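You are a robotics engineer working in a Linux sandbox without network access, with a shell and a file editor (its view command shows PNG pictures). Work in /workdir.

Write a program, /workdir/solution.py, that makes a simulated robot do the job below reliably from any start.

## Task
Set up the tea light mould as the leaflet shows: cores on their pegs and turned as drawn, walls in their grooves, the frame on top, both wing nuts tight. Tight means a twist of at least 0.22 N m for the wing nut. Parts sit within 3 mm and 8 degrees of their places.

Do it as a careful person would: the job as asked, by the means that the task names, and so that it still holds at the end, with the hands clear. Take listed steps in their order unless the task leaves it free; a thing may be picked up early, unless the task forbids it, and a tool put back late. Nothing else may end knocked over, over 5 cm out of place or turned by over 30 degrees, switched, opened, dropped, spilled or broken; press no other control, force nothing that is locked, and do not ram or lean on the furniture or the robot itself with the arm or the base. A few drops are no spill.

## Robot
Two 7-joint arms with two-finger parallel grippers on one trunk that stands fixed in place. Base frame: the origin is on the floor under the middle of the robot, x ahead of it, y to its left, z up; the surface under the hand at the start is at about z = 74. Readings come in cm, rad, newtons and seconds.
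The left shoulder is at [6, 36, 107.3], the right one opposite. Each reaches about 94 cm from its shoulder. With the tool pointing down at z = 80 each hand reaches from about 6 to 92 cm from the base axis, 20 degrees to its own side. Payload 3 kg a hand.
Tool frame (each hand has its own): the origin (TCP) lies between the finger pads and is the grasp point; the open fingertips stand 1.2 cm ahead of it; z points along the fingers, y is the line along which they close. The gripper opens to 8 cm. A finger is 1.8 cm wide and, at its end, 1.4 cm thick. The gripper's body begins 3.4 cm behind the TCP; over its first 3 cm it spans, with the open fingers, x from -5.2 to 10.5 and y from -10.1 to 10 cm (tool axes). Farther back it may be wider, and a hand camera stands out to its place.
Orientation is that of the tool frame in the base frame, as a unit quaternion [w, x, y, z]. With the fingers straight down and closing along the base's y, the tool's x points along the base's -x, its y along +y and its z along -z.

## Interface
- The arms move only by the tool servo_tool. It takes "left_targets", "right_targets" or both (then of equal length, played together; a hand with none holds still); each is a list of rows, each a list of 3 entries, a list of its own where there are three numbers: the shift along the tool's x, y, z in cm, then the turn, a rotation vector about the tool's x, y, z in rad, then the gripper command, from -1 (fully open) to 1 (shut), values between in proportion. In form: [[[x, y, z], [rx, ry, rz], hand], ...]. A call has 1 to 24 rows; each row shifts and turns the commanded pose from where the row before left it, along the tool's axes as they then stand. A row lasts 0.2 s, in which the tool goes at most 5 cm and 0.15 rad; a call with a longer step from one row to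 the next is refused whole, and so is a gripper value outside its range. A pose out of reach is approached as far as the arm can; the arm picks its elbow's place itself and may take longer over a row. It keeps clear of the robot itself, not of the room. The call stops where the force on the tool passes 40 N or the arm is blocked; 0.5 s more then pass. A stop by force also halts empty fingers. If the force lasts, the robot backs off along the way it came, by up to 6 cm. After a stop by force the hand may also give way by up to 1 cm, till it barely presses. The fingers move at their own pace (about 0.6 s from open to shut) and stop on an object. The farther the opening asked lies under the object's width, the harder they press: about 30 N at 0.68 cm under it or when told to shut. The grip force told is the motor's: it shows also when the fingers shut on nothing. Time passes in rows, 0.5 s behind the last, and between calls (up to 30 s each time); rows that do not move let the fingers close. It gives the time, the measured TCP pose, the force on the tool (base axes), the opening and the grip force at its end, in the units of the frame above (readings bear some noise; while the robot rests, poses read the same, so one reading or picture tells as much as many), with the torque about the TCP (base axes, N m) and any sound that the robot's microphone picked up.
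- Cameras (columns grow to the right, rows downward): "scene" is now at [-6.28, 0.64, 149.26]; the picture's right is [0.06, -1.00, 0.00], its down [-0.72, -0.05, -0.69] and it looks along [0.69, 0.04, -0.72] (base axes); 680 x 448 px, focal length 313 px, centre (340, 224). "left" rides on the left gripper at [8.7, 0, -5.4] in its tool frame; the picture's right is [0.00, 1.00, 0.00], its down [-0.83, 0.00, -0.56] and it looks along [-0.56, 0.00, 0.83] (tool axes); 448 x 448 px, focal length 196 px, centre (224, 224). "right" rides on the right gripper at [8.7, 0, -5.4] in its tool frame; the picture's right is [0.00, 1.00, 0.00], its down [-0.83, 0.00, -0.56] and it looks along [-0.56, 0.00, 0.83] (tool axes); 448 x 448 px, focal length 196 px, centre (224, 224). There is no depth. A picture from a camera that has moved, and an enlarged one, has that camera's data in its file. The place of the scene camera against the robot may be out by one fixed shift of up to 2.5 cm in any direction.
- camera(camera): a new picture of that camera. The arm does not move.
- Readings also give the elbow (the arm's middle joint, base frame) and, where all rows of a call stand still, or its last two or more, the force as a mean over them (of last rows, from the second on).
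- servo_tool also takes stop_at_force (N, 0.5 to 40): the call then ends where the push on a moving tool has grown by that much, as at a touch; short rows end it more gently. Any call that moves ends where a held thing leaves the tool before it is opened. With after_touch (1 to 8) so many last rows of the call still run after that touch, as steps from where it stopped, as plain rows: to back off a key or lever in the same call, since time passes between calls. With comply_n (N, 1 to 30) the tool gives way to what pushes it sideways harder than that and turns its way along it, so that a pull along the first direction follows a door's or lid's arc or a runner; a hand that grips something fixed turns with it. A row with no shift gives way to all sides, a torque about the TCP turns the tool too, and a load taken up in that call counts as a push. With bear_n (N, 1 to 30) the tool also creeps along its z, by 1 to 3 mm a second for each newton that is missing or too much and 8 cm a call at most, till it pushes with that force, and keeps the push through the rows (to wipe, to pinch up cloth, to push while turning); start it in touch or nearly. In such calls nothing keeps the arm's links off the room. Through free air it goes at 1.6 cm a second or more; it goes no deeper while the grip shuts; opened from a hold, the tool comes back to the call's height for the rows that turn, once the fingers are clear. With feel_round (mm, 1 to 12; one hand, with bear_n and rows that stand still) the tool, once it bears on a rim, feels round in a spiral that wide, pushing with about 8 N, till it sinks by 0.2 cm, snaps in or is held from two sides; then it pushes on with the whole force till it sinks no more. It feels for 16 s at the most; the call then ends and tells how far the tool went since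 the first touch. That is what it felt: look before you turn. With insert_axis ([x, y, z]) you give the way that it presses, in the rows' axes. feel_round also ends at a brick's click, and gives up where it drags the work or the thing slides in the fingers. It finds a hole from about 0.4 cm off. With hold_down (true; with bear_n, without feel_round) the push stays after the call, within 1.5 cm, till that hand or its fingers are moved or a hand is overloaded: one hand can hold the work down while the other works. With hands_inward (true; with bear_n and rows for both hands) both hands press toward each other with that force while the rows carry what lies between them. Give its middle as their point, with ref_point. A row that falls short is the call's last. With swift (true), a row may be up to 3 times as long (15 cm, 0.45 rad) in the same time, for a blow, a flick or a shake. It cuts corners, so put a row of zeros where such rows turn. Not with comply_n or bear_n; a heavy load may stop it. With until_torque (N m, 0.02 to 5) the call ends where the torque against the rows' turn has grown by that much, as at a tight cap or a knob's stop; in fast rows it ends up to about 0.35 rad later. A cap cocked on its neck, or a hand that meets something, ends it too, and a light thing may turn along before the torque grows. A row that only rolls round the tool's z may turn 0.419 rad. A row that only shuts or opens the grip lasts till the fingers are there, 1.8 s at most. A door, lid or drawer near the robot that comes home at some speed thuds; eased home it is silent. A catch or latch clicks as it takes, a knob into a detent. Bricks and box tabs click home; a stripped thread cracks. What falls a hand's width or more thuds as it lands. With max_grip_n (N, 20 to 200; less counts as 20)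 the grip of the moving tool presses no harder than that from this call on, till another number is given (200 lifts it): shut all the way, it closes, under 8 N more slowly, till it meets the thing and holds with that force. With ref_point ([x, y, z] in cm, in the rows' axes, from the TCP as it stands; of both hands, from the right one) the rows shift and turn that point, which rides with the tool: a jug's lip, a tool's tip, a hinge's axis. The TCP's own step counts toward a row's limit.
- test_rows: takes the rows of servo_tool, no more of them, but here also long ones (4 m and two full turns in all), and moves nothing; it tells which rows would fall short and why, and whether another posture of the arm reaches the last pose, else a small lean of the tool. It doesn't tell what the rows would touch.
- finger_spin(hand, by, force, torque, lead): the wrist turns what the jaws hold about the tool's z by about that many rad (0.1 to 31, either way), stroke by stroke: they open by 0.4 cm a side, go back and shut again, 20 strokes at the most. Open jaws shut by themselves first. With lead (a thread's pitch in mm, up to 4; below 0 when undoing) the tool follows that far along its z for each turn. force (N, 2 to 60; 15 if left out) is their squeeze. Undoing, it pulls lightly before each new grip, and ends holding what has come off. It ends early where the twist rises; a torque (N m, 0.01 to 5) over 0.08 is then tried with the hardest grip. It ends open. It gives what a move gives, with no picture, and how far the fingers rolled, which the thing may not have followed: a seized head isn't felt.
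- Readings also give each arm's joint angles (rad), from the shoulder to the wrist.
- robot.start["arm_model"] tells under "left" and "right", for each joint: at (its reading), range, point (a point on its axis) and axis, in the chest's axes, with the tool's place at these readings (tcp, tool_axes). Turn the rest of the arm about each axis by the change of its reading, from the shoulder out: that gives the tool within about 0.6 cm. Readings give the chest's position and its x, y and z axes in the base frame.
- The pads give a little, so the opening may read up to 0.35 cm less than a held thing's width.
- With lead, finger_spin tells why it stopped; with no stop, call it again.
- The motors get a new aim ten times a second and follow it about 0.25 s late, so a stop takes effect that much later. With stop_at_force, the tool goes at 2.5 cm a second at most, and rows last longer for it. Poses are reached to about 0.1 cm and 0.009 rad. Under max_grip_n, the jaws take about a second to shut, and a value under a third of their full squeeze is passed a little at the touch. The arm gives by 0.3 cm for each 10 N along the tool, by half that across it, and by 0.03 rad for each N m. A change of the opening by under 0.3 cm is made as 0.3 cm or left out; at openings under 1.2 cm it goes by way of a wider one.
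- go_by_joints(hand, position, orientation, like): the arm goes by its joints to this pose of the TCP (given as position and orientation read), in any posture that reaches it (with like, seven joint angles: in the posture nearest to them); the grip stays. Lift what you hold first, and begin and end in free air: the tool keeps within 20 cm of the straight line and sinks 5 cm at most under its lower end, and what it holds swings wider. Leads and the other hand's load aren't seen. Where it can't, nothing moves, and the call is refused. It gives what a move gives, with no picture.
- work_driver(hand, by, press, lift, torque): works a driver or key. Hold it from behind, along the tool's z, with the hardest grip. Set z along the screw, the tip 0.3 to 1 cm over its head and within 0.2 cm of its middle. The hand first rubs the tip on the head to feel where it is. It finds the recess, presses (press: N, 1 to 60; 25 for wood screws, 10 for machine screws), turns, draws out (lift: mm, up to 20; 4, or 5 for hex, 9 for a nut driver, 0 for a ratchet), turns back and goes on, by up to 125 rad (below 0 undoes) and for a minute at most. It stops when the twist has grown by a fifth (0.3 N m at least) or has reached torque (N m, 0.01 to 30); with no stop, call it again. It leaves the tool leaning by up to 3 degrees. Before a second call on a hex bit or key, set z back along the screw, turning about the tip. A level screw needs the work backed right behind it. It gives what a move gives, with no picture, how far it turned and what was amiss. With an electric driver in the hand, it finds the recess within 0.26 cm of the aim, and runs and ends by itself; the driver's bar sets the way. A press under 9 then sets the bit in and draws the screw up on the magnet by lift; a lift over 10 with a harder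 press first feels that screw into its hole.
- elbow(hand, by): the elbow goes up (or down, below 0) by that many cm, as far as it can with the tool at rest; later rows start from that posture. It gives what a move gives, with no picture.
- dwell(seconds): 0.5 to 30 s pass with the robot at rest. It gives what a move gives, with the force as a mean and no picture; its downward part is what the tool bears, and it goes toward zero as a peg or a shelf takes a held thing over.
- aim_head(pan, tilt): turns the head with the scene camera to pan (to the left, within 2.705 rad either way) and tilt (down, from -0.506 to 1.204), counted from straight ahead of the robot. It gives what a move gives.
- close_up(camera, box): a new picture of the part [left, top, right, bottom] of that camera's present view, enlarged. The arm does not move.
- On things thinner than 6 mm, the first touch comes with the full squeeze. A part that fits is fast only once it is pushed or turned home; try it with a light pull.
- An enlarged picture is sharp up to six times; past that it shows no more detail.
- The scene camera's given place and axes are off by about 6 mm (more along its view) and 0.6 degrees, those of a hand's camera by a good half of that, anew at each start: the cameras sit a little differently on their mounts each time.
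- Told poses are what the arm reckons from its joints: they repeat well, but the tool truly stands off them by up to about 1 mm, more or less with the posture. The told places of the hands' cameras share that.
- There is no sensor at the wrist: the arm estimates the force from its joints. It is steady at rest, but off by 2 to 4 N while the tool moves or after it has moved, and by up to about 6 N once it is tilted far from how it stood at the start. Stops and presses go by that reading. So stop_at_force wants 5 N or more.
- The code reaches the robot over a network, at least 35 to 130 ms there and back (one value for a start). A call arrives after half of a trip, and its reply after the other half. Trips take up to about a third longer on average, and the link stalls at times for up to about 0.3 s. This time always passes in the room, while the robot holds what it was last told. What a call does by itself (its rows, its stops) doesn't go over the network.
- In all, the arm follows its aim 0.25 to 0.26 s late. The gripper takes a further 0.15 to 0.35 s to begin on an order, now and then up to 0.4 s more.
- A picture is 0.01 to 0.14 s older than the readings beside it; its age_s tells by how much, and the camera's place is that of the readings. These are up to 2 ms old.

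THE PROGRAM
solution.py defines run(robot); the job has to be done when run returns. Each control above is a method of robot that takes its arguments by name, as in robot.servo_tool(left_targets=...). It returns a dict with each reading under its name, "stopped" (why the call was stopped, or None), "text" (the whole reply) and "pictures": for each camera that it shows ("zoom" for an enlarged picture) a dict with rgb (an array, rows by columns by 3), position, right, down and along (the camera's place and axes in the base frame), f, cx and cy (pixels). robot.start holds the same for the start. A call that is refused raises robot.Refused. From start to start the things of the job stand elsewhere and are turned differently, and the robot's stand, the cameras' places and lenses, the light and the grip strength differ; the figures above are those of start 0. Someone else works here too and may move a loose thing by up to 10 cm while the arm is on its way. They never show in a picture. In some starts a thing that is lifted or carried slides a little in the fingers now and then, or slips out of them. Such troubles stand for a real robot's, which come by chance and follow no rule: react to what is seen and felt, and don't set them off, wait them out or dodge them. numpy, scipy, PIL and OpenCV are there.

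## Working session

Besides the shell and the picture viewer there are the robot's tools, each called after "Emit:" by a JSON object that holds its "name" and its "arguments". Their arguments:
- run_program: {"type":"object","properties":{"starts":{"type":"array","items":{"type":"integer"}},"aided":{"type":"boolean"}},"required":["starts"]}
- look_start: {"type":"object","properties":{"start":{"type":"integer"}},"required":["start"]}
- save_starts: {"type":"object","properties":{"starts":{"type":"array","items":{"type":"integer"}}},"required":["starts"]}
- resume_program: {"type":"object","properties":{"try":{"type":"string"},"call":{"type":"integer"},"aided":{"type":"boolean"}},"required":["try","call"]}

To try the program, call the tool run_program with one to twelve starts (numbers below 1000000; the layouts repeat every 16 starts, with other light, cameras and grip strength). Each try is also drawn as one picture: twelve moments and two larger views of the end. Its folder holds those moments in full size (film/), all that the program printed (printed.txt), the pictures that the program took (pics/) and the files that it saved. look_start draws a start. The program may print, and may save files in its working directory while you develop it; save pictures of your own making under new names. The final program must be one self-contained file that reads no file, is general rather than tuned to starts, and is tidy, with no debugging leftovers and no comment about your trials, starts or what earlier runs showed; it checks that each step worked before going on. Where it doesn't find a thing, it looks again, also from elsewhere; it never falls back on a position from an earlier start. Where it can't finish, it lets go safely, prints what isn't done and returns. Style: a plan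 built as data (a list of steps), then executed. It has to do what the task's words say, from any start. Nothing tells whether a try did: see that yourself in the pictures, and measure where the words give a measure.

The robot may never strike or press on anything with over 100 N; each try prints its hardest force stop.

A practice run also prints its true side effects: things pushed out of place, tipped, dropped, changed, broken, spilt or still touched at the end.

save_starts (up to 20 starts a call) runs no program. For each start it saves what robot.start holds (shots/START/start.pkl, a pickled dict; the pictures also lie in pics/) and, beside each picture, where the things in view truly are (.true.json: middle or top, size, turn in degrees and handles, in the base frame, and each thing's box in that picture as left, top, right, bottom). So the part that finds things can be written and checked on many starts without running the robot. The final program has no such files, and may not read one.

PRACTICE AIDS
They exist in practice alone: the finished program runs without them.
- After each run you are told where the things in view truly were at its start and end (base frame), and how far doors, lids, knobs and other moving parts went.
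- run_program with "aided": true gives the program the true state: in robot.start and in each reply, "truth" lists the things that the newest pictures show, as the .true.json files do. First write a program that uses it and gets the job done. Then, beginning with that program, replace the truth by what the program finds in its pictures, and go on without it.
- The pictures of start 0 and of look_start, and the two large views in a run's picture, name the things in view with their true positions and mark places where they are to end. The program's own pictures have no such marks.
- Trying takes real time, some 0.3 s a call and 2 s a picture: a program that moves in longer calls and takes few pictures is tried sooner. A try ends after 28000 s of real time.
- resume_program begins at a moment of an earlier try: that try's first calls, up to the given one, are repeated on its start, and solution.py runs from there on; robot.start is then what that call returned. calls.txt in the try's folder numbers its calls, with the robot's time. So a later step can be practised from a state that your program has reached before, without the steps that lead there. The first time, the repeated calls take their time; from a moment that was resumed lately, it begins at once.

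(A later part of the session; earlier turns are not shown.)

```bash
cd /workdir && cat src/f_planner.py
```

```text
# ---------------------------------------------------------------- planning

SAFE_HEIGHT = BOARD_TOP + 5.4
PICK_SLACK, RELEASE_SLACK = 1.0, 0.6
REGRASP_COST = 5.0


def tilt(tools):
    return np.arccos(np.clip(-tools[..., 2, 2], -1, 1))


def way_out(tool):
    """The direction nearest to up in which open jaws slide off what lies between them."""
    return unit(Z - tool[:3, 1] * tool[2, 1])


def headed(heading, pitch=0.0):
    """The tool pointing down, turned about the vertical, and pitched so that its camera rises."""
    return turn(np.multiply.outer(heading, Z)) @ turn(np.multiply.outer(pitch, Y)) @ DOWN


def crossing(A, B, laps, back):
    """Poses from A to B that bow back towards the robot, turning the short or the long way round."""
    leans = [turn_vector(swing(-Z, T[:3, 2])) for T in (A, B)]
    a, b = (turn(-lean) @ T[:3, :3] @ DOWN for lean, T in zip(leans, (A, B)))
    round_by = turn_vector(b @ a.T)[2]
    round_by -= 2 * np.pi * laps * np.sign(round_by)
    length = np.linalg.norm((B - A)[:3, 3]) + 2 * abs(back)
    count = int(2 + max(length / 4.2, (abs(round_by) + np.linalg.norm(leans[1] - leans[0])) / 0.095))
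    s = np.linspace(0, 1, count)[:, None]
    R = turn(leans[0] + s * (leans[1] - leans[0])) @ turn(s * round_by * Z) @ a @ DOWN
    return pose(A[:3, 3] + s * (B - A)[:3, 3] - back * np.sin(np.pi * s) ** 0.5 * X, R)


def least_cost(offers):
    return min(costs.min() for _, _, costs in offers.values())


class Move:
    """An arm takes a thing by a grasp and puts it at a pose, which may be its seat."""

    def __init__(self, cost=np.inf, arm=None, grasp=None, width=None, to=None, home=False):
        self.cost, self.arm, self.grasp, self.width, self.to, self.home = cost, arm, grasp, width, to, home

    def __lt__(self, other):
        return self.cost < other.cost


class Planner:
    """Chooses grasps, places, viewpoints and ways that keep the arms clear of what is known."""

    def __init__(self, world, arms):
        self.world, self.arms = world, arms

    def other(self, arm):
        return self.arms[arm is self.arms[0]]

    def parking(self, arm):
        return pose((46, max(40 * arm.sign, self.world.wall_y + 17), 112), DOWN)

    def obstacles(self, arm, but=(), parked=True):
        """Points on the known things and on the other arm, parked or as it stands."""
        other = self.other(arm)
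        rest = self.parking(other)
        skin = other.skin(rest, other.solve(rest[None])[0][0]) if parked else other.skin()
        held = [arm.load.thing] if arm.load else []
        return np.vstack([self.world.points(held + list(but)), skin])

    def room(self, solid, poses, points, most):
        hull = solid.skin if solid is FINGER else solid.corners
        room = np.minimum(self.world.headroom(apply(poses, hull)).min(-1), most)
        room[room > 0] = np.minimum(room[room > 0], solid.room(poses[room > 0], points, most))
        return room

    def link_room(self, arm, q, points):
        balls = arm.links(q)
        gaps = np.minimum(cKDTree(points).query(balls, distance_upper_bound=15)[0], self.world.headroom(balls))
        return (gaps - LINKS[:, 2]).min(-1)

    def ease(self, arm, tools, gaps, points, most_tilt=1.0):
        """A cost for the hand at each pose, infinite where it cannot stand."""
        cost = 2.5 * tilt(tools) + 4 * np.abs(tools[:, 2, 1])
        cost += 0.08 * np.maximum(0, -arm.sign * tools[:, 1, 3])
        gaps = np.minimum(np.broadcast_to(gaps, len(tools)), FULL_GAP)
        k = np.flatnonzero((tilt(tools) < most_tilt) & (np.abs(tools[:, 2, 1]) < 0.65))
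        for solid, poses, least, ample in [(FINGER, T, 0.08, 0.5) for T in finger_poses(tools, gaps)] + [
                (PALM, tools, 0.25, 1.5)]:
            room = self.room(solid, poses[k], points, ample)
            cost[k] += 2.5 * ((ample - room) / (ample - least)) ** 2
            k = k[room > least]
        result = np.full(len(tools), np.inf)
        if len(k):
            q, reached = arm.solve(tools[k])
            room = self.link_room(arm, q, points)
            reached &= arm.solve(shifted(tools[k], 5 * Z))[1]
            cost[k] += arm.strain(q) + 0.5 * np.maximum(0, 4 - room)
            result[k] = np.where(reached & (room > 0.5), cost[k], np.inf)
        return result

    # ------------------------------------------------------------ ways

    def clearance(self, arm, tools, points):
        """How far the hand and its load stay from the points, and how low they reach."""
        gaps = [arm.gap] if arm.load else [arm.gap, arm.opening]
        bodies = [(PALM, tools)] + [(FINGER, T) for gap in gaps for T in finger_poses(tools, gap)]
        if arm.load:
            bodies.append((arm.load.thing.kind.solid, tools @ inverse(arm.load.grasp)))
        room = np.min([self.room(solid, poses, points, 2.0) for solid, poses in bodies], axis=0)
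        return room, np.min([apply(poses, solid.corners)[..., 2].min(-1) for solid, poses in bodies], axis=0)

    def raised(self, arm, tool):
        """The pose straight above at which the hand and its load may travel."""
        tools = shifted(tool, np.outer(np.arange(0, 18, 0.5), Z))
        room, lowest = self.clearance(arm, tools, self.obstacles(arm, parked=False))
        return tools[np.argmax(np.minimum(room, 1.2) - 10 * (lowest < SAFE_HEIGHT))]

    def route(self, arm, goal):
        """Poses that lead clear of everything to the goal or, if that is too low, to above it."""
        points = self.obstacles(arm, parked=False)
        ends = np.array([arm.aim, self.raised(arm, goal)])
        need = min(1.0, self.clearance(arm, ends, points)[0].min() - 0.1)
        link_need = min(0.0, self.link_room(arm, arm.joints[None], points)[0] - 0.3)
        heights = ends[:, 2, 3]
        tops = [0] + [heights.max() + rise for rise in (0, 2, 4.5, 8, 14, 22)]
        for top, back in sorted(itertools.product(tops, (0, 7, -7, 15, -15)),
                                key=lambda c: max(c[0], tops[1]) + 0.5 * abs(c[1])):
            A, B = shifted(ends, np.outer(np.maximum(top - heights, 0), Z))
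            for laps in (0, 1):
                path = np.array([ends[0], *between(ends[0], A, 4, 1), *crossing(A, B, laps, back)[1:],
                                 *between(B, ends[1], 4, 1)])
                q, reached = arm.solve(path, margin=0.08)
                smooth = np.abs(np.diff(q[:, 6])).max() < 1 and abs(q[0, 6] - arm.joints[6]) < 2
                if not (smooth and reached[np.argmax(reached):].all() and reached[-1]):
                    continue
                halves = [nudged(P, difference(Q, P) / 2) for P, Q in zip(path, path[1:])]
                room, lowest = self.clearance(arm, np.vstack([path, halves]), points)
                if room.min() > need and lowest.min() > min(SAFE_HEIGHT, lowest[0]) - 0.5:
                    q = arm.track(path)
                    if arm.slack(q).min() > 0 and self.link_room(arm, q, points).min() > link_need:
                        return [T for T, before in zip(path[1:], path) if not np.allclose(T, before)]
        raise Trouble(f"no clear way for the {arm.side} arm")

    def viewpoints(self, arm, thing, count, least=15.0):
        """The cost of, and the tool poses for, views of a thing from directions well apart."""
        near = max(least, 1.45 * thing.kind.solid.radius)
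        heading, pitch, distance = np.array(list(itertools.product(
            np.arange(16) * np.pi / 8, (0.35, 0, -0.3), (near, 1.25 * near, 1.7 * near)))).T
        R = headed(heading, pitch)
        eyes = thing.middle - distance[:, None] * (R @ CAMERA[:3, 2])
        tools = pose(eyes - R @ CAMERA[:3, 3], R)
        points = self.obstacles(arm)
        cost = self.ease(arm, tools, FULL_GAP, points) - 2 * tilt(tools) + 4 * (distance / near - 1)
        room, lowest = self.clearance(arm, tools, points)
        cost[(room < 1.5) | (lowest < SAFE_HEIGHT)] = np.inf
        skin = thing.skin[::9]
        for k in np.flatnonzero(np.isfinite(cost)):
            cost[k] += 10 * np.mean(~in_sight(eyes[k], skin, self.world.bodies([thing] + self.world.placed)))
        sights, roll = unit(eyes - thing.middle), arm.solve(tools)[0][:, 6]
        cost += CHANCE.uniform(0, 0.5, len(cost))
        total, chosen, last = 0, [], arm.joints[6]
        for _ in range(count):
            price = cost + 0.5 * np.abs(roll - last)
            k = price.argmin()
            if np.isfinite(price[k]):
                chosen.append(tools[k])
            total, last = total + price[k], roll[k]
            cost = cost + 25 * np.maximum(0, 0.8 - np.arccos(np.clip(sights @ sights[k], -1, 1))) ** 2 / 0.8
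        return total, chosen

    def showings(self, arm):
        """Pairs of tool poses in which the other hand's camera sees the underside of the load."""
        viewer, pairs = self.other(arm), []
        lean = turn(-arm.sign * 1.0 * X) @ turn(np.outer(np.arange(12) * np.pi / 6, Z))
        R = turn(arm.sign * np.outer((0.6, 0.75, 0.9), X)) @ headed(arm.sign * np.pi / 2)
        for x, y, z in itertools.product((44, 51, 58), (0, 10), (87, 90, 94, 100)):
            spot = np.array([x, arm.sign * y, z])
            shows = pose(spot, lean) @ arm.load.grasp
            points = self.obstacles(arm)
            cost = self.ease(arm, shows, arm.gap, points, 1.6) - 3 * shows[:, 2, 0]
            room, lowest = self.clearance(arm, shows, points)
            cost[(room < 1.9) | (lowest < SAFE_HEIGHT)] = np.inf
            show = shows[cost.argmin()]
            looks = pose(spot - R @ (20 * CAMERA[:3, 2] + CAMERA[:3, 3]), R)
            points = np.vstack([self.world.points(), arm.skin(show, arm.solve(show[None])[0][0])])
            price = self.ease(viewer, looks, FULL_GAP, points, 1.6) - 4 * tilt(looks)
            room, lowest = self.clearance(viewer, looks, points)
            price[(room < 1.9) | (lowest < SAFE_HEIGHT)] = np.inf
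            pairs.append((cost.min() + price.min() + 0.3 * z, show, looks[price.argmin()]))
        return [pair[1:] for pair in sorted(pairs, key=lambda p: p[0])[:3] if np.isfinite(pair[0])]

    # ------------------------------------------------------------ grasps and places

    def offers(self, thing, doubt=0.0, gone=(), come=()):
        """For each arm (grasps, widths, costs) to take the thing, with some others gone or come."""
        kind, offers = thing.kind, {}
        holds = list(zip(kind.grasps, kind.widths, kind.costs))
        if kind is NUT and thing.pose[2, 2] < 0.7:
            holds += tip_pinches(thing.pose)
        grasps, widths, costs = (np.array(v) for v in zip(*holds))
        for arm in self.arms:
            points = np.vstack([self.obstacles(arm, [thing, *gone])] + [t.skin for t in come])
            cost = costs + self.ease(arm, thing.pose @ grasps, widths + PICK_SLACK, points)
            offers[arm] = grasps, widths, cost + doubt * CHANCE.random(len(cost))
        return offers

    def releases(self, arm, thing, poses, grasps, gaps, most_tilt=1.0):
        """The ease of each grasp (columns) at each pose of the thing (rows)."""
        tools = (poses[:, None] @ grasps).reshape(-1, 4, 4)
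        cost = self.ease(arm, tools, np.tile(gaps, len(poses)), self.obstacles(arm, [thing]), most_tilt)
        return cost.reshape(len(poses), len(grasps))

    def seatings(self, arm, thing, step, grasps, widths):
        """For each grasp the least cost of letting the thing go in its seat, and its pose then."""
        seat = self.world.seat(step)
        poses = np.array([shifted(seat @ T, short * Z) for T in step.turns for short in step.shortfalls])
        cost = self.releases(arm, thing, poses, grasps, widths + RELEASE_SLACK, step.most_tilt)
        tools = poses[:, None] @ grasps
        cost += 3 * tilt(tools) + 3 * np.tile(step.shortfalls, len(step.turns))[:, None]
        cost[np.linalg.norm((tools - seat)[..., :2, 3], axis=-1) > step.most_offset] = np.inf
        return cost.min(0), poses[cost.argmin(0)]

    def free_spots(self, thing, count):
        """Places on the board with room about them, not far out of the thing's way."""
        world, size = self.world, thing.kind.solid.radius
        spots = apply(world.board.pose, lattice(39, 15, 0, step=3))
        room = cKDTree(world.points([thing])[:, :2]).query(spots[:, :2])[0]
        detour = sum(np.linalg.norm(spots - t.middle, axis=1) for t in (thing, world.base))
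        score = np.minimum(room, size + 9) + 3 * np.minimum(world.inset(spots), 6) - 0.08 * detour
        chosen = []
        for _ in range(count):
            chosen.append(spots[score.argmax()])
            score[np.linalg.norm(spots - chosen[-1], axis=1) < 10] = -np.inf
        return chosen

    def above_floor(self, at, grasps, gaps):
        """How freely each grasp stays off the board with the thing at the pose: 0 to 1, or less."""
        tools = at @ grasps
        fingers = [apply(T, FINGER.corners)[..., 2].min(-1) for T in finger_poses(tools, gaps)]
        palm = apply(tools, PALM.corners)[..., 2].min(-1)
        room = np.minimum((np.min(fingers, axis=0) - BOARD_TOP - 0.08) / 0.4, (palm - BOARD_TOP - 0.25) / 1.2)
        return np.where(tilt(tools) < 1, np.minimum(room, 1), -1)

    def cheapest(self, thing, poses, offers, slack):
        """For each pose of the thing, all with the same side up, the cheapest offer that suits it."""
        moves = [Move() for _ in poses]
        for arm, (grasps, widths, costs) in offers.items():
            tools, room = poses[0] @ grasps, self.above_floor(poses[0], grasps, widths + slack)
            order = np.argsort(costs + 2.5 * tilt(tools) + 2.5 * (1 - room) ** 2)
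            order = order[(room[order] > 0) & np.isfinite(costs[order])]
            k = order[np.unique(tools[order, :3, 0].round(1), axis=0, return_index=True)[1]]
            k = order[np.isin(order, k)][:14]
            if len(k):
                cost = self.releases(arm, thing, poses, grasps[k], widths[k] + slack) + costs[k]
                moves = [min(move, Move(row[j], arm, grasps[k[j]], widths[k[j]], at))
                         for move, row, j, at in zip(moves, cost, cost.argmin(1), poses)]
        return moves

    def rightings(self, thing, poses, offers, slack):
        """Like cheapest, for a nut: let go near upright it drops onto its foot, else it comes nearer."""
        moves = [Move() for _ in poses]
        pitches = headed(0.0, np.arange(-0.7, 1.12, 0.05))
        for arm, (grasps, widths, costs) in offers.items():
            ways = []
            for k in np.argsort(costs)[:min(80, np.isfinite(costs).sum())]:
                leaning = NUT.lying(pitches @ grasps[k, :3, :3].T, 0, 0, 0)
                tools = leaning @ grasps[k]
                fingers = apply(finger_poses(tools, widths[k] + slack)[0], FINGER.corners)[..., 2].min(-1)
                drop = np.maximum(0, 0.4 - np.minimum(apply(tools, PALM.corners)[..., 2].min(-1), fingers + 0.25))
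                lean = np.arccos(np.clip(leaning[:, 2, 2], -1, 1))
                price = np.where((lean < 0.6) & (drop < 0.15), 10 * lean ** 2, 10 + 6 * lean) + 8 * drop
                for j in np.argsort(price + 2 * tilt(tools))[:3:2]:
                    ways.append((price[j] + costs[k], k, shifted(leaning[j], drop[j] * Z)))
            for price, k, leaning in sorted(ways, key=lambda way: way[0])[:12]:
                cost = price + self.releases(arm, thing, poses @ leaning, grasps[[k]], widths[[k]] + slack, 1.15)
                moves = [min(move, Move(c, arm, grasps[k], widths[k], at @ leaning))
                         for move, c, at in zip(moves, cost[:, 0], poses)]
        return moves

    def stops(self, thing, spots, finishes):
        """For each side that may be up: poses on the spots, and what it costs to go on from there."""
        kind, world, stops = thing.kind, self.world, []
        for rest in kind.set_downs:
            turns = turn(np.outer(np.arange(12) * np.pi / 6, Z)) @ rest
            poses = np.vstack([kind.lying(turns, *spot[:2], BOARD_TOP) for spot in spots])
            inside = world.inset(apply(poses, kind.solid.corners)).min(-1) > 0.5
            poses = poses[inside & (kind.solid.room(poses, world.points([thing])) > 1.5)]
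            if len(poses):
                cost = np.array([move.cost for move in self.cheapest(thing, poses, finishes, PICK_SLACK)])
                if np.isfinite(cost).any():
                    k = np.isfinite(cost)
                    stops.append((poses[k], cost[k] + REGRASP_COST + 2 * kind.upset(rest)))
        return stops

    def leading_to(self, thing, stops):
        """For each arm and grasp, the cost of finishing by way of one of the stops."""
        kind, finishes = thing.kind, {}
        for arm in self.arms:
            total = np.full(len(kind.grasps), np.inf)
            for poses, onward in stops:
                k = np.flatnonzero(self.above_floor(poses[0], kind.grasps, kind.widths + RELEASE_SLACK) > 0)
                some = CHANCE.permutation(len(poses))[:16]
                cost = self.releases(arm, thing, poses[some], kind.grasps[k], kind.widths[k] + RELEASE_SLACK)
                total[k] = np.minimum(total[k], (cost + onward[some, None]).min(0))
            finishes[arm] = kind.grasps, kind.widths, total + kind.costs
        return finishes

    def next_move(self, thing, step, offers, aside=False):
        """The move into the seat or else to a place from which the seat is best reached."""
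        kind, best = thing.kind, Move()
        for arm, (grasps, widths, costs) in offers.items():
            k = np.flatnonzero(np.isfinite(costs))
            if len(k) and not aside:
                cost, poses = self.seatings(arm, thing, step, grasps[k], widths[k])
                j = np.argmin(cost + costs[k])
                best = min(best, Move(cost[j] + costs[k[j]], arm, grasps[k[j]], widths[k[j]], poses[j], True))
        if best.cost < REGRASP_COST + 4 or least_cost(offers) == np.inf:
            return best
        finishes = {arm: (kind.grasps, kind.widths,
                          kind.costs + self.seatings(arm, thing, step, kind.grasps, kind.widths)[0])
                    for arm in self.arms}
        reaching = self.rightings if kind is NUT else self.cheapest
        for spot_count in (5, 8, 8):
            stops = self.stops(thing, self.free_spots(thing, spot_count), finishes)
            for poses, onward in stops:
                for move, cost in zip(reaching(thing, poses, offers, RELEASE_SLACK), onward):
                    move.cost += cost
                    best = min(best, move)
            if np.isfinite(best.cost):
                break
            finishes = self.leading_to(thing, stops)
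        return best
```

```bash
cd /workdir && cat src/g_job.py
```

```text
# ---------------------------------------------------------------- the work

STOCK = [(STAR, 1), (HEART, 1), (HEXAGON, 1), (CROSS, 4), (FRAME, 1), (WALL, 2), (NUT, 2)]
SEEN = 0.45
WING_GAP = 5.2


class Job:
    """The robot's skills for this job, and what it knows of the room."""

    def __init__(self, robot):
        readings = dict(robot.start)
        self.robot, self.world = robot, World()
        self.arms = [Arm(robot, side, readings) for side in ("left", "right")]
        self.planner = Planner(self.world, self.arms)
        self.fitted, self.surveys, self.doubt = {}, 0, 0.0

    # ------------------------------------------------------------ going about

    def park(self, arm):
        rest = self.planner.parking(arm)
        if apart(arm.aim, rest)[0] > 2:
            self.cross(arm, rest)

    def cross(self, arm, goal):
        self.lift(arm)
        arm.straighten()
        arm.go(*self.planner.route(arm, goal))
        arm.straighten()

    def lift(self, arm):
        above = self.planner.raised(arm, arm.aim)
        if apart(above, arm.aim)[0] > 0.1:
            arm.go(above, step=2.0 if arm.load else 4.5)

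    def travel(self, arm, goal):
        self.park(self.planner.other(arm))
        self.cross(arm, goal)

    def let_go(self, arm):
        """Opens the fingers a little and draws them up and away."""
        width, arm.load = max(arm.gap, arm.load.width if arm.load else 0), None
        arm.set_gap(width + RELEASE_SLACK)
        arm.go(shifted(arm.aim, 2.5 * way_out(arm.aim)), step=1.0)
        self.lift(arm)

    # ------------------------------------------------------------ finding things

    def find_board(self):
        for arm in self.arms:
            arm.go(pose((44, 36 * arm.sign, 110), DOWN))
        pan, down = self.robot.start["head pan, tilt"]
        for more_pan, more_down in ((0, 0), (0.4, 0), (-0.4, 0), (0, 0.3), (0, -0.3)):
            if more_pan or more_down:
                self.robot.aim_head(pan=pan + more_pan, tilt=down + more_down)
            picture = self.robot.camera(camera="scene")["pictures"]["scene"]
            scene = View(picture, colour_cast(picture))
            if self.world.find_board([scene]):
                return scene
        raise Trouble("the work board is not in sight")

    def overview(self):
        """Wide views of the whole board by each arm, from other places each time."""
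        ahead, aside, heading = [(-2, 0, 0), (5, 5, 0.5), (-9, -5, -0.5)][self.surveys % 3]
        self.surveys += 1
        views = {}
        for arm in self.arms:
            R, views[arm] = headed(heading * arm.sign, 0.35), []
            arm.opening = FULL_GAP
            for y in (10 + aside, 32 + aside):
                eye = self.world.board.middle * (1, 1, 0) + (ahead, arm.sign * y, 112)
                eye[1] = max(eye[1], self.world.wall_y + 22)
                tools = pose(eye - R @ CAMERA[:3, 3] - np.outer(np.arange(0, 21, 2), X), R)
                q, reached = arm.solve(tools)
                self.travel(arm, tools[np.argmax(reached & (q[:, 3] > 1.1))])
                views[arm].append(arm.view())
        return views

    def find_base(self, views):
        world, base = self.world, self.world.base
        if base is None or Match(BASE, base.pose, views, world.placed_bodies()).score < SEEN:
            world.base, placed, world.placed = None, world.placed, []
            found = world.scan(BASE, 1, views, margin=0)
            world.base, world.placed = base or (found + [None])[0], placed
            if found:
                world.move_base(best_variant(BASE, found[0].pose, views, (), world.base.pose).pose)
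        if world.base is None:
            raise Trouble("the mould's base is not in sight")

    def find_parts(self, views):
        """Lists the loose parts anew; one that is found where it was keeps what is known of it."""
        world = self.world
        before, world.loose = world.loose, []
        for kind, count in STOCK:
            count -= sum(t.kind is kind for t in world.placed)
            old = [t for t in before if t.kind is kind]
            found = world.scan(kind, count, views, 12 if self.surveys < 3 else 25) if count else []
            found = [next((t for t in old if mismatch(kind, t.pose, new.pose) < 1.3), new) for new in found]
            world.loose += (found + [t for t in old if t not in found])[:count]

    def calibrate(self, arm):
        """Finds how the hand's camera sits on its mount, from the base seen from all sides."""
        base, views = self.world.base, []
        for tool in self.planner.viewpoints(arm, base, 4)[1]:
            self.travel(arm, tool)
            views += [arm.view(apply(base.pose, x * X), 10) for x in (-6.5, 6.5)]
        others = self.world.bodies([base])
        at, mount = fit(BASE.plain, base.pose, views, ON_BOARD, (1.2, 0.8, 0.5), others, mount=arm.mount)
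        at = best_variant(BASE, at, views, others, base.pose).pose
        at, mount = fit(BASE.solid, at, views, ON_BOARD, (0.35, 0.25, 0.17, 0.12, 0.08, 0.08), others,
                        self.world.laid(BASE, at), mount)
        if Match(BASE, at, views, others).score < SEEN:
            raise Lost(base)
        base.pose, arm.mount = at, mount

    def take_stock(self):
        world = self.world
        scene = self.find_board()
        views = self.overview()
        wide = sum(views.values(), [])
        world.find_board(wide)
        world.find_side_wall(views[self.arms[1]])
        self.find_base(wide)
        world.find_leaflet(wide + [scene])
        self.find_parts(wide)
        for arm in self.arms[::-1]:
            self.calibrate(arm)
            for view in views[arm]:
                view.pose = view.told @ arm.mount
        world.find_board(wide)
        world.find_leaflet(wide + [scene])
        world.loose = []
        self.find_parts(wide)

    def survey(self):
        views = sum(self.overview().values(), [])
        loose, self.world.loose = self.world.loose, []
        self.find_base(views)
        self.world.loose = loose
        self.find_parts(views)

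    def views_of(self, thing, count, radius, arms=None):
        choices = [(arm, *self.planner.viewpoints(arm, thing, count)) for arm in arms or self.arms]
        arm, _, tools = min(choices, key=lambda c: c[1] + 1.5 * (c[0].aim[2, 3] > 105))
        if not tools:
            raise Trouble(f"no camera gets near the {thing.kind.name}")
        arm.opening, views = FULL_GAP, []
        for tool in tools:
            self.travel(arm, tool)
            views.append(arm.view(thing.middle, radius))
        return views

    def examine(self, thing):
        """Finds a loose thing's exact pose from two sides."""
        world, kind = self.world, thing.kind
        for _ in range(2):
            match = world.locate(thing, self.views_of(thing, 2, kind.solid.radius + 2.5))
            if match.score < 0.7 * SEEN:
                break
            moved = np.linalg.norm(apply(match.pose, kind.pivot) - thing.middle)
            thing.socket_seen &= len(kind.variants) <= 2 or mismatch(kind, match.pose, thing.pose, kind.fits) < 0.8
            thing.pose = match.pose
            if match.score > SEEN and moved < 2:
                return
        world.loose.remove(thing)
        raise Lost(thing)

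    def track_base(self, views):
        world, base = self.world, self.world.base
        match = tracked(BASE, base.pose, views, world.bodies([base]), ON_BOARD, enough=0.5, tries=6)
        if match.score < 0.7 * SEEN:
            raise Lost(base)
        world.move_base(match.pose)

    def inspect(self):
        """Looks the mould over; a part that is not in its place counts as loose again."""
        world, base = self.world, self.world.base
        views = self.views_of(base, 2, 15)
        self.track_base(views)
        for step, thing in list(self.fitted.items()):
            match = refined(thing.kind, thing.pose, views, world.bodies([thing]), spread(0.1, 0.1, 0.02, 0.02), 0.25)
            off = difference(match.pose @ pose(step.kind.pivot), base.pose @ step.place @ pose(step.kind.pivot))
            note("  inspect", step.words[:14], "e%.2f" % match.edges, off[:3], "%.2f" % mismatch(step.kind, match.pose, base.pose @ step.place, step.kind.fits))
            thing.pose = match.pose

    # ------------------------------------------------------------ handling

    def pick(self, thing, move):
        arm, kind = move.arm, thing.kind
        arm.opening = min(move.width + PICK_SLACK, FULL_GAP)
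        tool = thing.pose @ move.grasp
        self.travel(arm, shifted(tool, 4 * way_out(tool)))
        view = arm.view(thing.middle, kind.solid.radius + 1.5)
        match = tracked(kind, thing.pose, [view], self.world.bodies([thing]), spread(0.1, 0.01, 0.003, 0.03), tries=0)
        if match.score < 0.7 * SEEN or mismatch(kind, match.pose, thing.pose) > 0.5:
            raise Lost(thing)
        thing.pose = match.pose
        tool = thing.pose @ move.grasp
        low = min(self.world.headroom(apply(T, FINGER.corners)).min() for T in finger_poses(tool, arm.opening))
        tool = shifted(tool, -low * Z * (low < 0.15))
        arm.go(shifted(tool, 3.5 * way_out(tool)), stop_at_force=12)
        if arm.follow([tool], step=0.5, stop_at_force=7) and apart(arm.tool, tool)[0] > 0.3:
            raise Trouble(f"the fingers met something above the {kind.name}")
        arm.shut()
        if not -0.45 < arm.gap - move.width < 0.3:
            self.let_go(arm)
            raise Lost(thing, "was not between the fingers as meant")
        arm.load = Load(thing, move.grasp, arm.gap)
        arm.go(shifted(arm.aim, 1.5 * way_out(arm.aim)), step=0.75)
        self.lift(arm)

    def gauge(self, arm, views):
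        """Measures how the held thing sits in the fingers."""
        thing, R = arm.load.thing, np.kron(np.eye(2), arm.tool[:3, :3])
        weights = R @ np.diag(1 / np.array([0.15, 0.04, 0.15, 0.01, 0.05, 0.01]) ** 2) @ R.T
        match = tracked(thing.kind, thing.pose, views, (), weights, enough=0.55)
        if match.edges < 0.3:
            raise Trouble(f"the {thing.kind.name} sits askew in the fingers")
        thing.pose, arm.load.grasp = match.pose, inverse(match.pose) @ arm.tool

    def load_view(self, arm):
        thing = arm.load.thing
        return arm.view(thing.middle, min(thing.kind.solid.radius + 1, 11))

    def read_socket(self, arm):
        """Shows a core's underside to the other hand's camera, to see how its square socket is turned."""
        planner, viewer, load = self.planner, self.planner.other(arm), arm.load
        for show, look in planner.showings(arm):
            self.travel(arm, show)
            viewer.opening = FULL_GAP
            self.cross(viewer, look)
            views, core = [viewer.view(load.thing.middle, 3.2)], load.thing
            at = tracked(core.kind, core.pose, views, arm.bodies, spread(0.3, 0.3, 0.05, 0.05)).pose
            match = best_variant(core.kind, at, views, arm.bodies, at)
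            self.park(viewer)
            if match.marks > 0.5:
                load.grasp, core.socket_seen = inverse(match.pose) @ at @ load.grasp, True
                core.pose = arm.tool @ inverse(load.grasp)
                return
        raise Trouble(f"the socket of the {load.thing.kind.name} cannot be made out")

    def set_down(self, arm, at):
        thing = arm.load.thing
        self.travel(arm, at @ arm.load.grasp)
        self.gauge(arm, [self.load_view(arm)])
        tool = at @ arm.load.grasp
        arm.go(shifted(tool, 0.8 * Z), step=1.5, stop_at_force=10)
        arm.follow([shifted(tool, -0.15 * Z)], step=0.15, stop_at_force=5)
        self.let_go(arm)
        thing.pose = self.world.laid(thing.kind, at)

    def sight(self, arm, step):
        """Measures the held part and its seat in the same pictures."""
        world, base, thing = self.world, self.world.base, arm.load.thing
        views = [self.load_view(arm), arm.view(world.seat(step)[:3, 3], 13)]
        self.gauge(arm, views[:1])
        self.track_base(views)
        for wall in [t for t in world.placed if t.kind is WALL and thing.kind is CROSS]:
            wall.pose = refined(WALL, wall.pose, views, world.bodies([wall]), spread(0.05, 0.01, 0.01, 0.005), 0.17).pose

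    def insert(self, arm, step, at):
        """Lowers the held part into its seat; where it catches, it feels or tries for the way in."""
        world, kind, mouth = self.world, step.kind, step.entry
        short = (at - world.seat(step))[2] @ np.r_[kind.pivot, 1]
        turned = inverse(world.seat(step)) @ shifted(at, -short * Z)
        bottom = short if short > 0.1 else -0.3

        def tool(height, x=0.0, y=0.0, lean=0.0):
            return world.seat(step) @ pose((x, y, height), turn(lean * X)) @ turned @ arm.load.grasp

        def left():
            return (arm.tool - tool(short))[2, 3]

        self.travel(arm, tool(mouth + 1.6))
        self.sight(arm, step)
        arm.go(tool(mouth + 1.6), step=1.5, stop_at_force=12)
        for x, y in step.trials:
            arm.go(tool(mouth + 0.8), step=0.5, stop_at_force=8)
            self.sight(arm, step)
            way = [tool(mouth + height, x, y + aside, lean) for height, aside, lean in step.way_in]
            arm.go(way[0], step=0.5)
            if not arm.follow(way[1:], step=0.1, stop_at_force=6):
                arm.follow([tool(bottom, x, y)], step=0.25, stop_at_force=8)
            note("insert", x, y, "left %.2f" % left(), arm.readings[arm.side + "_force"])
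            if left() > 0.22 and step.feel_round:
                reply = arm.press(10, feel_round=step.feel_round)
                note("feel", (arm.tool - tool(short))[:3, 3], arm.readings[arm.side + "_force"], reply["time"])
            if left() < 0.22:
                return
            arm.go(shifted(arm.aim, max(0.2, mouth + 0.8 - short - left()) * Z), step=0.5)
        raise Trouble(f"the {kind.name} does not go into its place")

    def shift(self, thing, step, aside=False):
        """Takes a loose part and puts it into its seat or, failing that, down at a better place."""
        planner = self.planner
        move = planner.next_move(thing, step, planner.offers(thing, self.doubt), aside)
        if move.arm is None:
            raise Trouble(f"the {thing.kind.name} cannot be taken as it lies")
        arm = move.arm
        self.pick(thing, move)
        self.gauge(arm, [self.load_view(arm)])
        if not thing.socket_seen and not aside:
            self.read_socket(arm)
        move = planner.next_move(thing, step, arm.holding(), aside)
        if move.arm is None:
            raise Trouble(f"there is no place for the {thing.kind.name}")
        if move.home:
            self.insert(arm, step, move.to)
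            self.world.loose.remove(thing)
            self.world.placed.append(thing)
            self.fitted[step] = thing
            self.let_go(arm)
            thing.pose = shifted(move.to, (self.world.seat(step) - move.to)[:3] @ np.r_[thing.kind.pivot, 1])
        else:
            self.set_down(arm, move.to)

    # ------------------------------------------------------------ the nuts

    def straddle(self, arm, step):
        """Lowers open jaws round a nut on its stud, so that its wings point out between them."""
        world, nut = self.world, self.fitted[step]

        def tools(headings):
            return pose(apply(world.base.pose, np.r_[step.place[:2, 3], FRAME_TOP + 1.5]), headed(headings))

        headings = np.arange(24) * np.pi / 12
        q, reached = arm.solve(tools(headings))
        heading = headings[np.argmax(arm.slack(q)[:, 6] * reached)]
        arm.opening = WING_GAP
        self.cross(arm, shifted(tools(heading), 3.5 * Z))
        views = [arm.view(nut.middle, radius) for radius in (4, 13)]
        self.track_base(views)
        match = world.locate_nut(step, nut, views[:1])
        if match.edges < SEEN:
            raise Lost(nut)
        nut.pose = match.pose
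        arm.go(shifted(tools(heading), 3 * Z), tools(heading), step=0.5, stop_at_force=8)
        wings = (inverse(arm.aim) @ nut.pose)[:3, 0]
        arm.roll((np.arctan2(wings[1], wings[0]) + np.pi / 2) % np.pi - np.pi / 2)

    def regrip(self, arm, nut):
        """Takes a nut by its hub, half a turn farther back if the wrist allows."""
        if arm.opening < WING_GAP:
            arm.set_gap(WING_GAP)
        if arm.roll_room()[0] > np.pi and arm.roll(-np.pi)[0] > 0.3 - np.pi:
            raise Trouble(f"the {arm.side} hand cannot turn back")
        arm.shut()
        if not 1.15 < arm.gap < 1.75:
            raise Lost(nut, "is not between the fingers by its hub")

    def tighten(self, step):
        """With a hand on each nut, one turns while the other keeps the mould from turning along.

        The higher nut is turned first, so that the frame comes down level.
        """
        seats = sorted(step.seats, key=lambda s: -self.world.seat(s)[1, 3])
        nuts = {arm: self.fitted[seat] for arm, seat in zip(self.arms, seats)}
        self.park(self.arms[1])
        for arm, seat in zip(self.arms, seats):
            self.straddle(arm, seat)
            self.regrip(arm, nuts[arm])
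        heights = np.array([nut.pose[2, 3] - BOARD_TOP - FRAME_TOP for nut in nuts.values()])
        heights = dict(zip(nuts, heights if np.ptp(heights) > 0.2 else [heights.mean()] * 2))
        firm = set()
        for _ in range(60):
            arm = max((a for a in self.arms if a not in firm), key=heights.get)
            came, stopped = arm.roll(min(np.pi, arm.roll_room()[1]), 0.4 if heights[arm] > 0.2 else 0.14,
                                     until_torque=step.torque)
            note("stroke", arm.side, "h%.2f came %.2f" % (heights[arm], came), stopped, arm.readings[arm.side + "_ft_torque"], [a.readings[a.side + "_force"] for a in self.arms])
            heights[arm] -= PITCH * came / (2 * np.pi)
            nuts[arm].pose = pose(nuts[arm].pose[:3, 3], arm.tool[:3, :3] @ DOWN)
            if came > 0.9:
                firm.clear()
            if stopped and "torque" not in stopped:
                raise Trouble(f"the {arm.side} hand was stopped at its nut: {stopped}")
            if stopped:
                firm.add(arm)
            if len(firm) == 2:
                return
            self.regrip(arm, nuts[arm])
        raise Trouble("the wing nuts do not get tight")

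    # ------------------------------------------------------------ keeping order

    def step_for(self, thing):
        return next(s for s in PLAN if isinstance(s, Fit) and s.kind is thing.kind and s not in self.fitted)

    def hemmed_in(self, thing):
        """Whether the parts that go in before it would leave the hand no room at a loose part."""
        world, planner = self.world, self.planner
        earlier = PLAN[:PLAN.index(self.step_for(thing))]
        come = [Thing(s.kind, world.seat(s)) for s in earlier if s not in self.fitted]
        if not come or BASE.plain.distance(apply(inverse(world.base.pose), thing.skin)).min() > 9:
            return False
        later = least_cost(planner.offers(thing, gone=world.loose, come=come))
        return later > 10 and later > least_cost(planner.offers(thing)) + 5

    def in_the_way(self, thing):
        """The loose neighbour that keeps the hand from a part, if there is one."""
        planner = self.planner
        near = sorted(self.world.loose, key=lambda t: np.linalg.norm(t.skin - thing.middle, axis=1).min())
        near = [t for t in near if t is not thing]
        if least_cost(planner.offers(thing)) == np.inf:
            for count in range(1, min(4, len(near) + 1)):
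                if least_cost(planner.offers(thing, gone=near[:count])) < np.inf:
                    return near[count - 1]
        return None

    def advance(self, step):
        """Makes the next move towards having a step's part in its place."""
        world = self.world
        things = [t for t in world.loose if t.kind is step.kind]
        if not things:
            self.survey()
            return
        thing = min(things, key=lambda t: min(least_cost(self.planner.offers(t)), 30) + self.doubt * CHANCE.random()
                    + 8 * t.kind.upset(t.pose[:3, :3]) + 0.05 * np.linalg.norm(t.middle - world.base.middle))
        aside = next((t for t in world.loose if t is not thing and self.hemmed_in(t)), None)
        if aside is None:
            self.examine(thing)
            aside = self.in_the_way(thing)
        if aside is None:
            self.shift(thing, step)
        else:
            self.examine(aside)
            self.shift(aside, self.step_for(aside), aside=True)

    def free_hands(self):
        """Puts down what a hand holds, and lifts both hands clear."""
        for arm in self.arms:
            if arm.load:
                thing = arm.load.thing
                move = self.planner.next_move(thing, self.step_for(thing), arm.holding(), aside=True)
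                if move.arm is None:
                    raise Trouble(f"there is no place for the {thing.kind.name}")
                self.set_down(arm, move.to)
            elif arm.opening < arm.gap - 0.3:
                self.let_go(arm)
            self.lift(arm)

    def recover(self, trouble):
        if isinstance(trouble, Lost) and trouble.thing in self.world.loose:
            trouble.thing.pose = self.world.laid(trouble.thing.kind, trouble.thing.pose)
            trouble.thing.socket_seen = len(trouble.thing.kind.variants) <= 2
        self.free_hands()
        if isinstance(trouble, Lost):
            self.survey()
```

```bash
cd /workdir && cat src/y_plan.py; echo ------; cat dev_run.py; echo ------; cat dev.py; echo -----; cat build.py sub.py mkcp.py off.py; echo ----; cat dev_nut.py
```

```text
# ---------------------------------------------------------------- the plan


class Fit:
    """A part goes down into its place on the base; entry is how deep it is guided on that way.

    way_in holds (height over the entry, shift along y, lean about x), and trials the offsets at which
    that way is tried. shortfalls are the heights over its seat from which the part may slide home.
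    """

    most_tilt, most_offset, feel_round = 0.85, np.inf, 4
    way_in = [(0.4, 0, 0), (-0.4, 0, 0)]
    trials = [(0, 0), *circle(0.15, 5)]

    def __init__(self, words, kind, place, entry, heading=0.0, shortfalls=(0,)):
        self.words, self.kind, self.entry, self.shortfalls = words, kind, entry, shortfalls
        self.place = pose(place, turn(heading * Z))
        self.turns = kind.fits


class Slide(Fit):
    """A cross wall enters its grooves one corner after the other, since the long walls tip easily."""

    feel_round = None
    way_in = [(0.8, 0.16, 0.13), (0, 0.16, 0.13), (0, -0.16, 0.13), (-0.45, -0.16, 0), (-0.5, 0, 0)]
    trials = [(0, 0), (0.1, 0), (-0.1, 0), (0, 0.2), (0, -0.2), (0.2, 0), (-0.2, 0)]

    def __init__(self, words, x):
        super().__init__(words, CROSS, (x, 0, BASE_TOP), entry=4.0, shortfalls=(1.2, 1.6, 2.0))


class Screw(Fit):
    """A nut goes onto its stud, held on its axis at any heading."""

    most_tilt, most_offset = 0.12, 0.25

    def __init__(self, words, x):
        super().__init__(words, NUT, (x, 0, 7.3), entry=0.7)
        self.turns = pose(R=turn(np.outer(np.arange(12) * np.pi / 6, Z)))


class Tighten:
    """The nuts of the given steps are screwed down; the torque leaves a margin for its rough reading."""

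    def __init__(self, words, seats, torque):
        self.words, self.seats, self.torque = words, seats, torque


NUTS = [Screw("first wing nut on its stud", -STUD_X), Screw("second wing nut on its stud", STUD_X)]
PLAN = [
    Fit("star core on its peg", STAR, (-6, 0, BASE_TOP), entry=1.0, shortfalls=(0, 0.15, 0.3)),
    Fit("heart core on its peg", HEART, (0, 0, BASE_TOP), entry=1.0, shortfalls=(0, 0.15, 0.3)),
    Fit("hexagon core on its peg", HEXAGON, (6, 0, BASE_TOP), entry=1.0, shortfalls=(0, 0.15, 0.3)),
    Fit("back wall in its groove", WALL, (0, 3.1, 1.1), entry=0.5, heading=np.pi),
    Fit("front wall in its groove", WALL, (0, -3.1, 1.1), entry=0.5),
    Slide("second cross wall in its grooves", -3),
    Slide("third cross wall in its grooves", 3),
    Slide("first cross wall in its grooves", -9),
    Slide("fourth cross wall in its grooves", 9),
    Fit("frame on top", FRAME, (0, 0, 5.6), entry=2.4, shortfalls=(0, 0.5, 1.0)),
    *NUTS,
    Tighten("both wing nuts tight", NUTS, torque=0.5),
]
------
def run(robot):
    job = _restore(_Counting(robot), _pickle.loads(CP)) if 'CP' in globals() else Job(_Counting(robot))
    try:
        if job.world.base is None: job.take_stock()
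        for step in PLAN[:STEPS]:
            if step in job.fitted: continue
            note('STEP', step.words, 'cp', _checkpoint(job))
            for _ in range(6):
                try:
                    job.advance(step)
                except Trouble as t:
                    note('TROUBLE', t); job.recover(t)
                if step in job.fitted: break
            else: break
            job.inspect()
        note('END cp', _checkpoint(job))
    except Exception:
        note(_tb.format_exc()[-700:])
STEPS = 11
------
import time as _time, pickle as _pickle, traceback as _tb
from PIL import Image as _Image
np.set_printoptions(precision=2, suppress=True, linewidth=200)
_T0 = _time.time(); _N = [0]; _JOB = []
_LOG = open('log.txt', 'w')
def note(*a): print('%4.0f' % (_time.time() - _T0), *a, flush=True, file=_LOG)
def _overlay(name, kind, at, views, others):
    ims = []
    for v in views[:4]:
        im = v.rgb.astype(np.uint8).copy()
        e = Edges(v, kind.solid, at, 0.1, others); uv = v.project(e.p)[0]
        for (a, b), s in zip(uv, e.support): cv2.circle(im, (int(a * 16), int(b * 16)), 14, (0, 255, 0) if s > .5 else (255, 0, 0), -1, cv2.LINE_AA, 4)
        ims.append(cv2.resize(im, (448, 448)))
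    _N[0] += 1; f = 'o%03d_%s_%s.jpg' % (_N[0], name, kind.name.split()[0]); _Image.fromarray(np.hstack(ims)).save(f, quality=88); return f
def _slim(views):
    import copy
    out = []
    for v in views:
        v = copy.copy(v); v.blurs = {}; v.rgb = v.rgb.astype(np.uint8); v.shade = v.shade.astype(np.uint8); v.bodies = [('FINGER' if s is FINGER else 'PALM_FRONT', T) for s, T in v.bodies]; out.append(v.__dict__)
    return out
def _wstate(W):
    d = lambda t: t and (t.kind.name, t.pose, t.socket_seen)
    return dict(board=d(W.board), leaflet=d(W.leaflet), base=d(W.base), wall_y=W.wall_y, loose=[d(t) for t in W.loose], placed=[d(t) for t in W.placed])
def _keep(f, **k):
    _pickle.dump(dict(k, world=_wstate(_JOB[0].world)), open(f[:-4] + '.pkl', 'wb'))
_tracked = tracked
def tracked(kind, at, views, others, weights, **k):
    m = _tracked(kind, at, views, others, weights, **k)
    f = _overlay('tr', kind, m.pose, views, others); d = difference(m.pose @ pose(kind.pivot), at @ pose(kind.pivot))
    _keep(f, kind=kind.name, at=at, views=_slim(views), weights=weights)
    note('   ', f[:-4], 'e%.2f c%.2f' % (m.edges, m.colour), d[:3], np.degrees(d[3:]).round(1)); return m
_locate = World.locate
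def _loc(self, thing, views, **k):
    m = _locate(self, thing, views, **k); kind = thing.kind
    f = _overlay('loc', kind, m.pose, views, self.bodies([thing])); p = apply(m.pose, kind.pivot)
    _keep(f, kind=kind.name, at=thing.pose, views=_slim(views))
    note('   ', f[:-4], 'e%.2f c%.2f' % (m.edges, m.colour), p, 'moved', p - thing.middle, 'up', m.pose[2, :3], 'off level %.2f' % mismatch(kind, m.pose, self.laid(kind, m.pose))); return m
World.locate = _loc
_nm = Planner.next_move
def _next(self, thing, step, offers, *a, **k):
    m = _nm(self, thing, step, offers, *a, **k)
    if m.arm: note('  move', thing.kind.name, m.arm.side, 'cost %.1f w%.2f tilt %.0f>%.0f' % (m.cost, m.width, np.degrees(tilt(thing.pose @ m.grasp)), np.degrees(tilt(m.to @ m.grasp))), 'home' if m.home else m.to[:3, 3], 'grasp', m.grasp[:3, 3])
    return m
Planner.next_move = _next
def _wrap(cls, name, after):
    f = getattr(cls, name)
    def g(self, *a, **k):
        r = f(self, *a, **k); after(self, r, *a); return r
    setattr(cls, name, g)
_wrap(Job, '__init__', lambda j, r, *a: _JOB.append(j))
_wrap(Job, 'calibrate', lambda j, r, arm: note('mount', arm.side, difference(arm.mount, np.eye(4)) * [1, 1, 1, 57, 57, 57], 'base', j.world.base.pose[:3, 3], 'yaw %.2f' % np.degrees(np.arctan2(*j.world.base.pose[1::-1, 0]))))
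_TRUTH = {}
def _fp(j, r, views):
    _N[0] += 1; _keep('o%03d_survey.jpg' % _N[0], kind='wing nut', at=None, views=_slim(views), truth=_TRUTH.get('all'))
_wrap(Job, 'find_parts', _fp)
_wrap(Job, 'find_parts', lambda j, r, *a: note('parts', ' '.join('%s(%.1f,%.1f)' % (t.kind.name[:4], *t.middle[:2]) for t in j.world.loose)))
_wrap(Arm, 'shut', lambda a, r: note('  gap %.2f' % a.gap, a.readings[a.side + '_grasp_force'], a.readings[a.side + '_force']))
_call = Arm.call
def _c(self, name, **k):
    q0 = self.joints; r = _call(self, name, **k)
    if name == 'go_by_joints' and (np.abs(q0 - self.joints).max() > 0.6 or np.abs(self.joints - k['like']).max() > 0.1): note('  gbj', self.side, q0, self.joints, np.array(k['like']))
    if r.get('truth'):
        _TRUTH['last'] = r['truth']
        if name == 'camera': _TRUTH['all'] = (_TRUTH.get('all', []) + [r['truth']])[-4:]
    if r.get('stopped') and 'as much as was asked' not in r['stopped']: note('  STOP', name, r['stopped'][:90], *([self.tool[:3, 3], self.joints, r[self.side + '_elbow'], r[self.side + '_force']] if 'sank' not in r['stopped'] else []))
    for line in r.get('text', '').splitlines():
        if any(w in line.lower() for w in ('sound', 'heard', 'thud', 'click', 'crack')): note('  SOUND', line[:120])
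    return r
Arm.call = _c
_KINDS = {k.name: k for k in (BASE, WALL, CROSS, FRAME, NUT, STAR, HEART, HEXAGON, BOARD, LEAFLET)}
_CALLS = [0]
class _Counting:
    def __init__(s, r): s.__dict__['r'] = r; s.__dict__['start'] = r.start
    def __getattr__(s, n):
        f = getattr(s.r, n)
        if not callable(f) or isinstance(f, type): return f
        def g(**k):
            _CALLS[0] += 1; return f(**k)
        return g
def _load_world(W, d):
    def t(x):
        th = Thing(_KINDS[x[0]], pose(x[1][:3, 3], Rotation.from_matrix(x[1][:3, :3]).as_matrix())); th.socket_seen = x[2]; return th
    W.board, W.leaflet, W.base, W.wall_y = t(d['board']), t(d['leaflet']), t(d['base']), d['wall_y']
    W.loose, W.placed = [t(x) for x in d['loose']], [t(x) for x in d['placed']]
def _checkpoint(job):
    W = job.world
    d = dict(world=_wstate(W), start={k: v for k, v in job.robot.start.items() if k != 'truth'}, readings={k: v for k, v in job.arms[0].readings.items() if k not in ('pictures', 'truth')}, calls=_CALLS[0], surveys=job.surveys,
             fitted={PLAN.index(s): W.placed.index(t) for s, t in job.fitted.items()},
             arms=[(a.mount, a.aim, a.opening, a.load and (W.loose.index(a.load.thing) if a.load.thing in W.loose else -1, a.load.grasp, a.load.width)) for a in job.arms])
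    _pickle.dump(d, open('cp%d.pkl' % _CALLS[0], 'wb')); return _CALLS[0]
def _restore(robot, d):
    robot.__dict__['start'] = d['start']; job = Job(robot); job.arms[0].readings.update(d['readings']); _load_world(job.world, d['world']); _CALLS[0] = d['calls']; job.surveys = d['surveys']
    job.fitted = {PLAN[i]: job.world.placed[j] for i, j in d['fitted'].items()}
    for a, (m, aim, o, l) in zip(job.arms, d['arms']):
        a.mount, a.aim, a.opening = m, aim, o; a.load = l and Load(job.world.loose[l[0]], l[1], l[2])
    return job

def truth(*names): return [(t['name'][:5], t['centre'], t['yaw'], t['tilt'], t['foot_top_z'][0]) for t in _TRUTH.get('last', []) if any(n in t['name'] for n in names)]
-----
import glob,sys
parts=[open(f).read().strip('\n') for f in sorted(glob.glob('/workdir/src/[a-y]_*.py'))]
src='\n\n\n'.join(parts)+'\n'
if __name__=='__main__':
    extra=''.join('\n\n'+open(a).read() for a in sys.argv[1:])
    open('/workdir/solution.py','w').write(src+extra)
    compile(src+extra,'solution.py','exec'); print(len(src.splitlines()),'lines')
else:
    open('/workdir/_sol.py','w').write(src)
def sub(f,a,b,n=1):
    f='/workdir/src/'+f if '/' not in f else f
    s=open(f).read(); assert s.count(a)>=1,(f,a); assert n==0 or s.count(a)==1,('many',f,a); open(f,'w').write(s.replace(a,b))
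import sys,glob
f='/workdir/runs/%s/cp%s.pkl'%(sys.argv[1],sys.argv[2])
import pickle,zlib,base64
d=pickle.load(open(f,'rb'))
for k,p in d['start']['pictures'].items(): p['rgb']=p['rgb'][::2,::2]
open('/workdir/dev_cp.py','w').write('import zlib as _z, base64 as _b\nCP=_z.decompress(_b.b85decode(%r))\n'%base64.b85encode(zlib.compress(pickle.dumps(d))))
import build, pickle, numpy as np, glob, json, sys, time, os
src=open('/workdir/_sol.py').read()
exec(src)
_d=open('/workdir/dev.py').read()
exec(_d[_d.index('_KINDS ='):])
from PIL import Image
np.set_printoptions(precision=2,suppress=True,linewidth=200)
def note(*a): print(*a)
class _R: pass
def job_at(f):
    d=pickle.load(open(f,'rb')); return _restore(_R(),d)
def unslim(vs):
    out=[]
    for d in vs:
        v=View.__new__(View); v.__dict__.update(d); v.rgb=v.rgb.astype(np.float32); v.bodies=[(globals()[s],T) for s,T in v.bodies]; v.drawn={}; out.append(v)
    return out
def shot(f):
    d=pickle.load(open(f,'rb')); W=World(); _load_world(W,d['world']); return _KINDS[d['kind']],d['at'],unslim(d['views']),W
def overlay(kind,at,views,others=()):
    ims=[]
    for v in views:
        im=v.rgb.astype(np.uint8).copy(); e=Edges(v,kind.solid,at,0.1,others); uv=v.project(e.p)[0]
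        for (a,b),s in zip(uv,e.support): cv2.circle(im,(int(a*16),int(b*16)),14,(0,255,0) if s>.5 else (255,0,0),-1,cv2.LINE_AA,4)
        ims.append(cv2.resize(im,(448,448)))
    return np.hstack(ims)
----
def tr(arm):
    arm.view(); return [(t[0][0], t[1][:2], t[2], t[3], t[4]) for t in truth('wing', 'frame', 'base') if t[1][2] > 77]
def tz(arm):
    r = arm.call('dwell', seconds=0.6); return r[arm.side + '_ft_torque'][2]
_wrap(Job, 'straddle', lambda j, r, arm, step: note('straddle', j.fitted[step].pose[:3, 3], np.degrees(np.arctan2(*j.fitted[step].pose[1::-1, 0])), arm.tool[:3, 3], arm.joints, tr(arm)))
def run(robot):
    job = _restore(_Counting(robot), _pickle.loads(CP)); W = job.world
    try:
        L, R = job.arms
        job.tighten(PLAN[-1])
        note('done', tz(L), tz(R), tr(L))
        for a in job.arms: a.set_gap(5.2)
        note('open', tz(L), tz(R), tr(L), _checkpoint(job))
        # worst case headings
        for hl, hr in ((0, 0), (np.pi / 2, -np.pi / 2), (-np.pi / 2, np.pi / 2)):
            for a, h in ((L, hl), (R, hr)):
                want = W.base.pose[:3, :3] @ turn((h + np.pi / 2) * Z) @ DOWN
                ang = turn_vector(a.aim[:3, :3].T @ want)[2]; back, fwd = a.roll_room()
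                ang = next((x for x in (ang, ang - 2 * np.pi, ang + 2 * np.pi) if -back < x < fwd), None)
                if ang is not None: note('worst', a.side, ang, a.roll(ang), a.tool[:3, 3], a.tool[:3, 0], a.readings[a.side + '_force'], a.readings[a.side + '_elbow'])
        note(tr(L))
        for a in job.arms: job.lift(a)
        for a in job.arms: job.park(a)
        PLAN[-1].torque = 0.9
        job.tighten(PLAN[-1])
        note('done', tz(L), tz(R), tr(L))
        for a in job.arms: a.set_gap(5.2)
        note('open', tz(L), tz(R), tr(L))
        for a in job.arms: job.lift(a)
        note('END cp', _checkpoint(job))
    except Exception:
        note(_tb.format_exc()[-700:])
```

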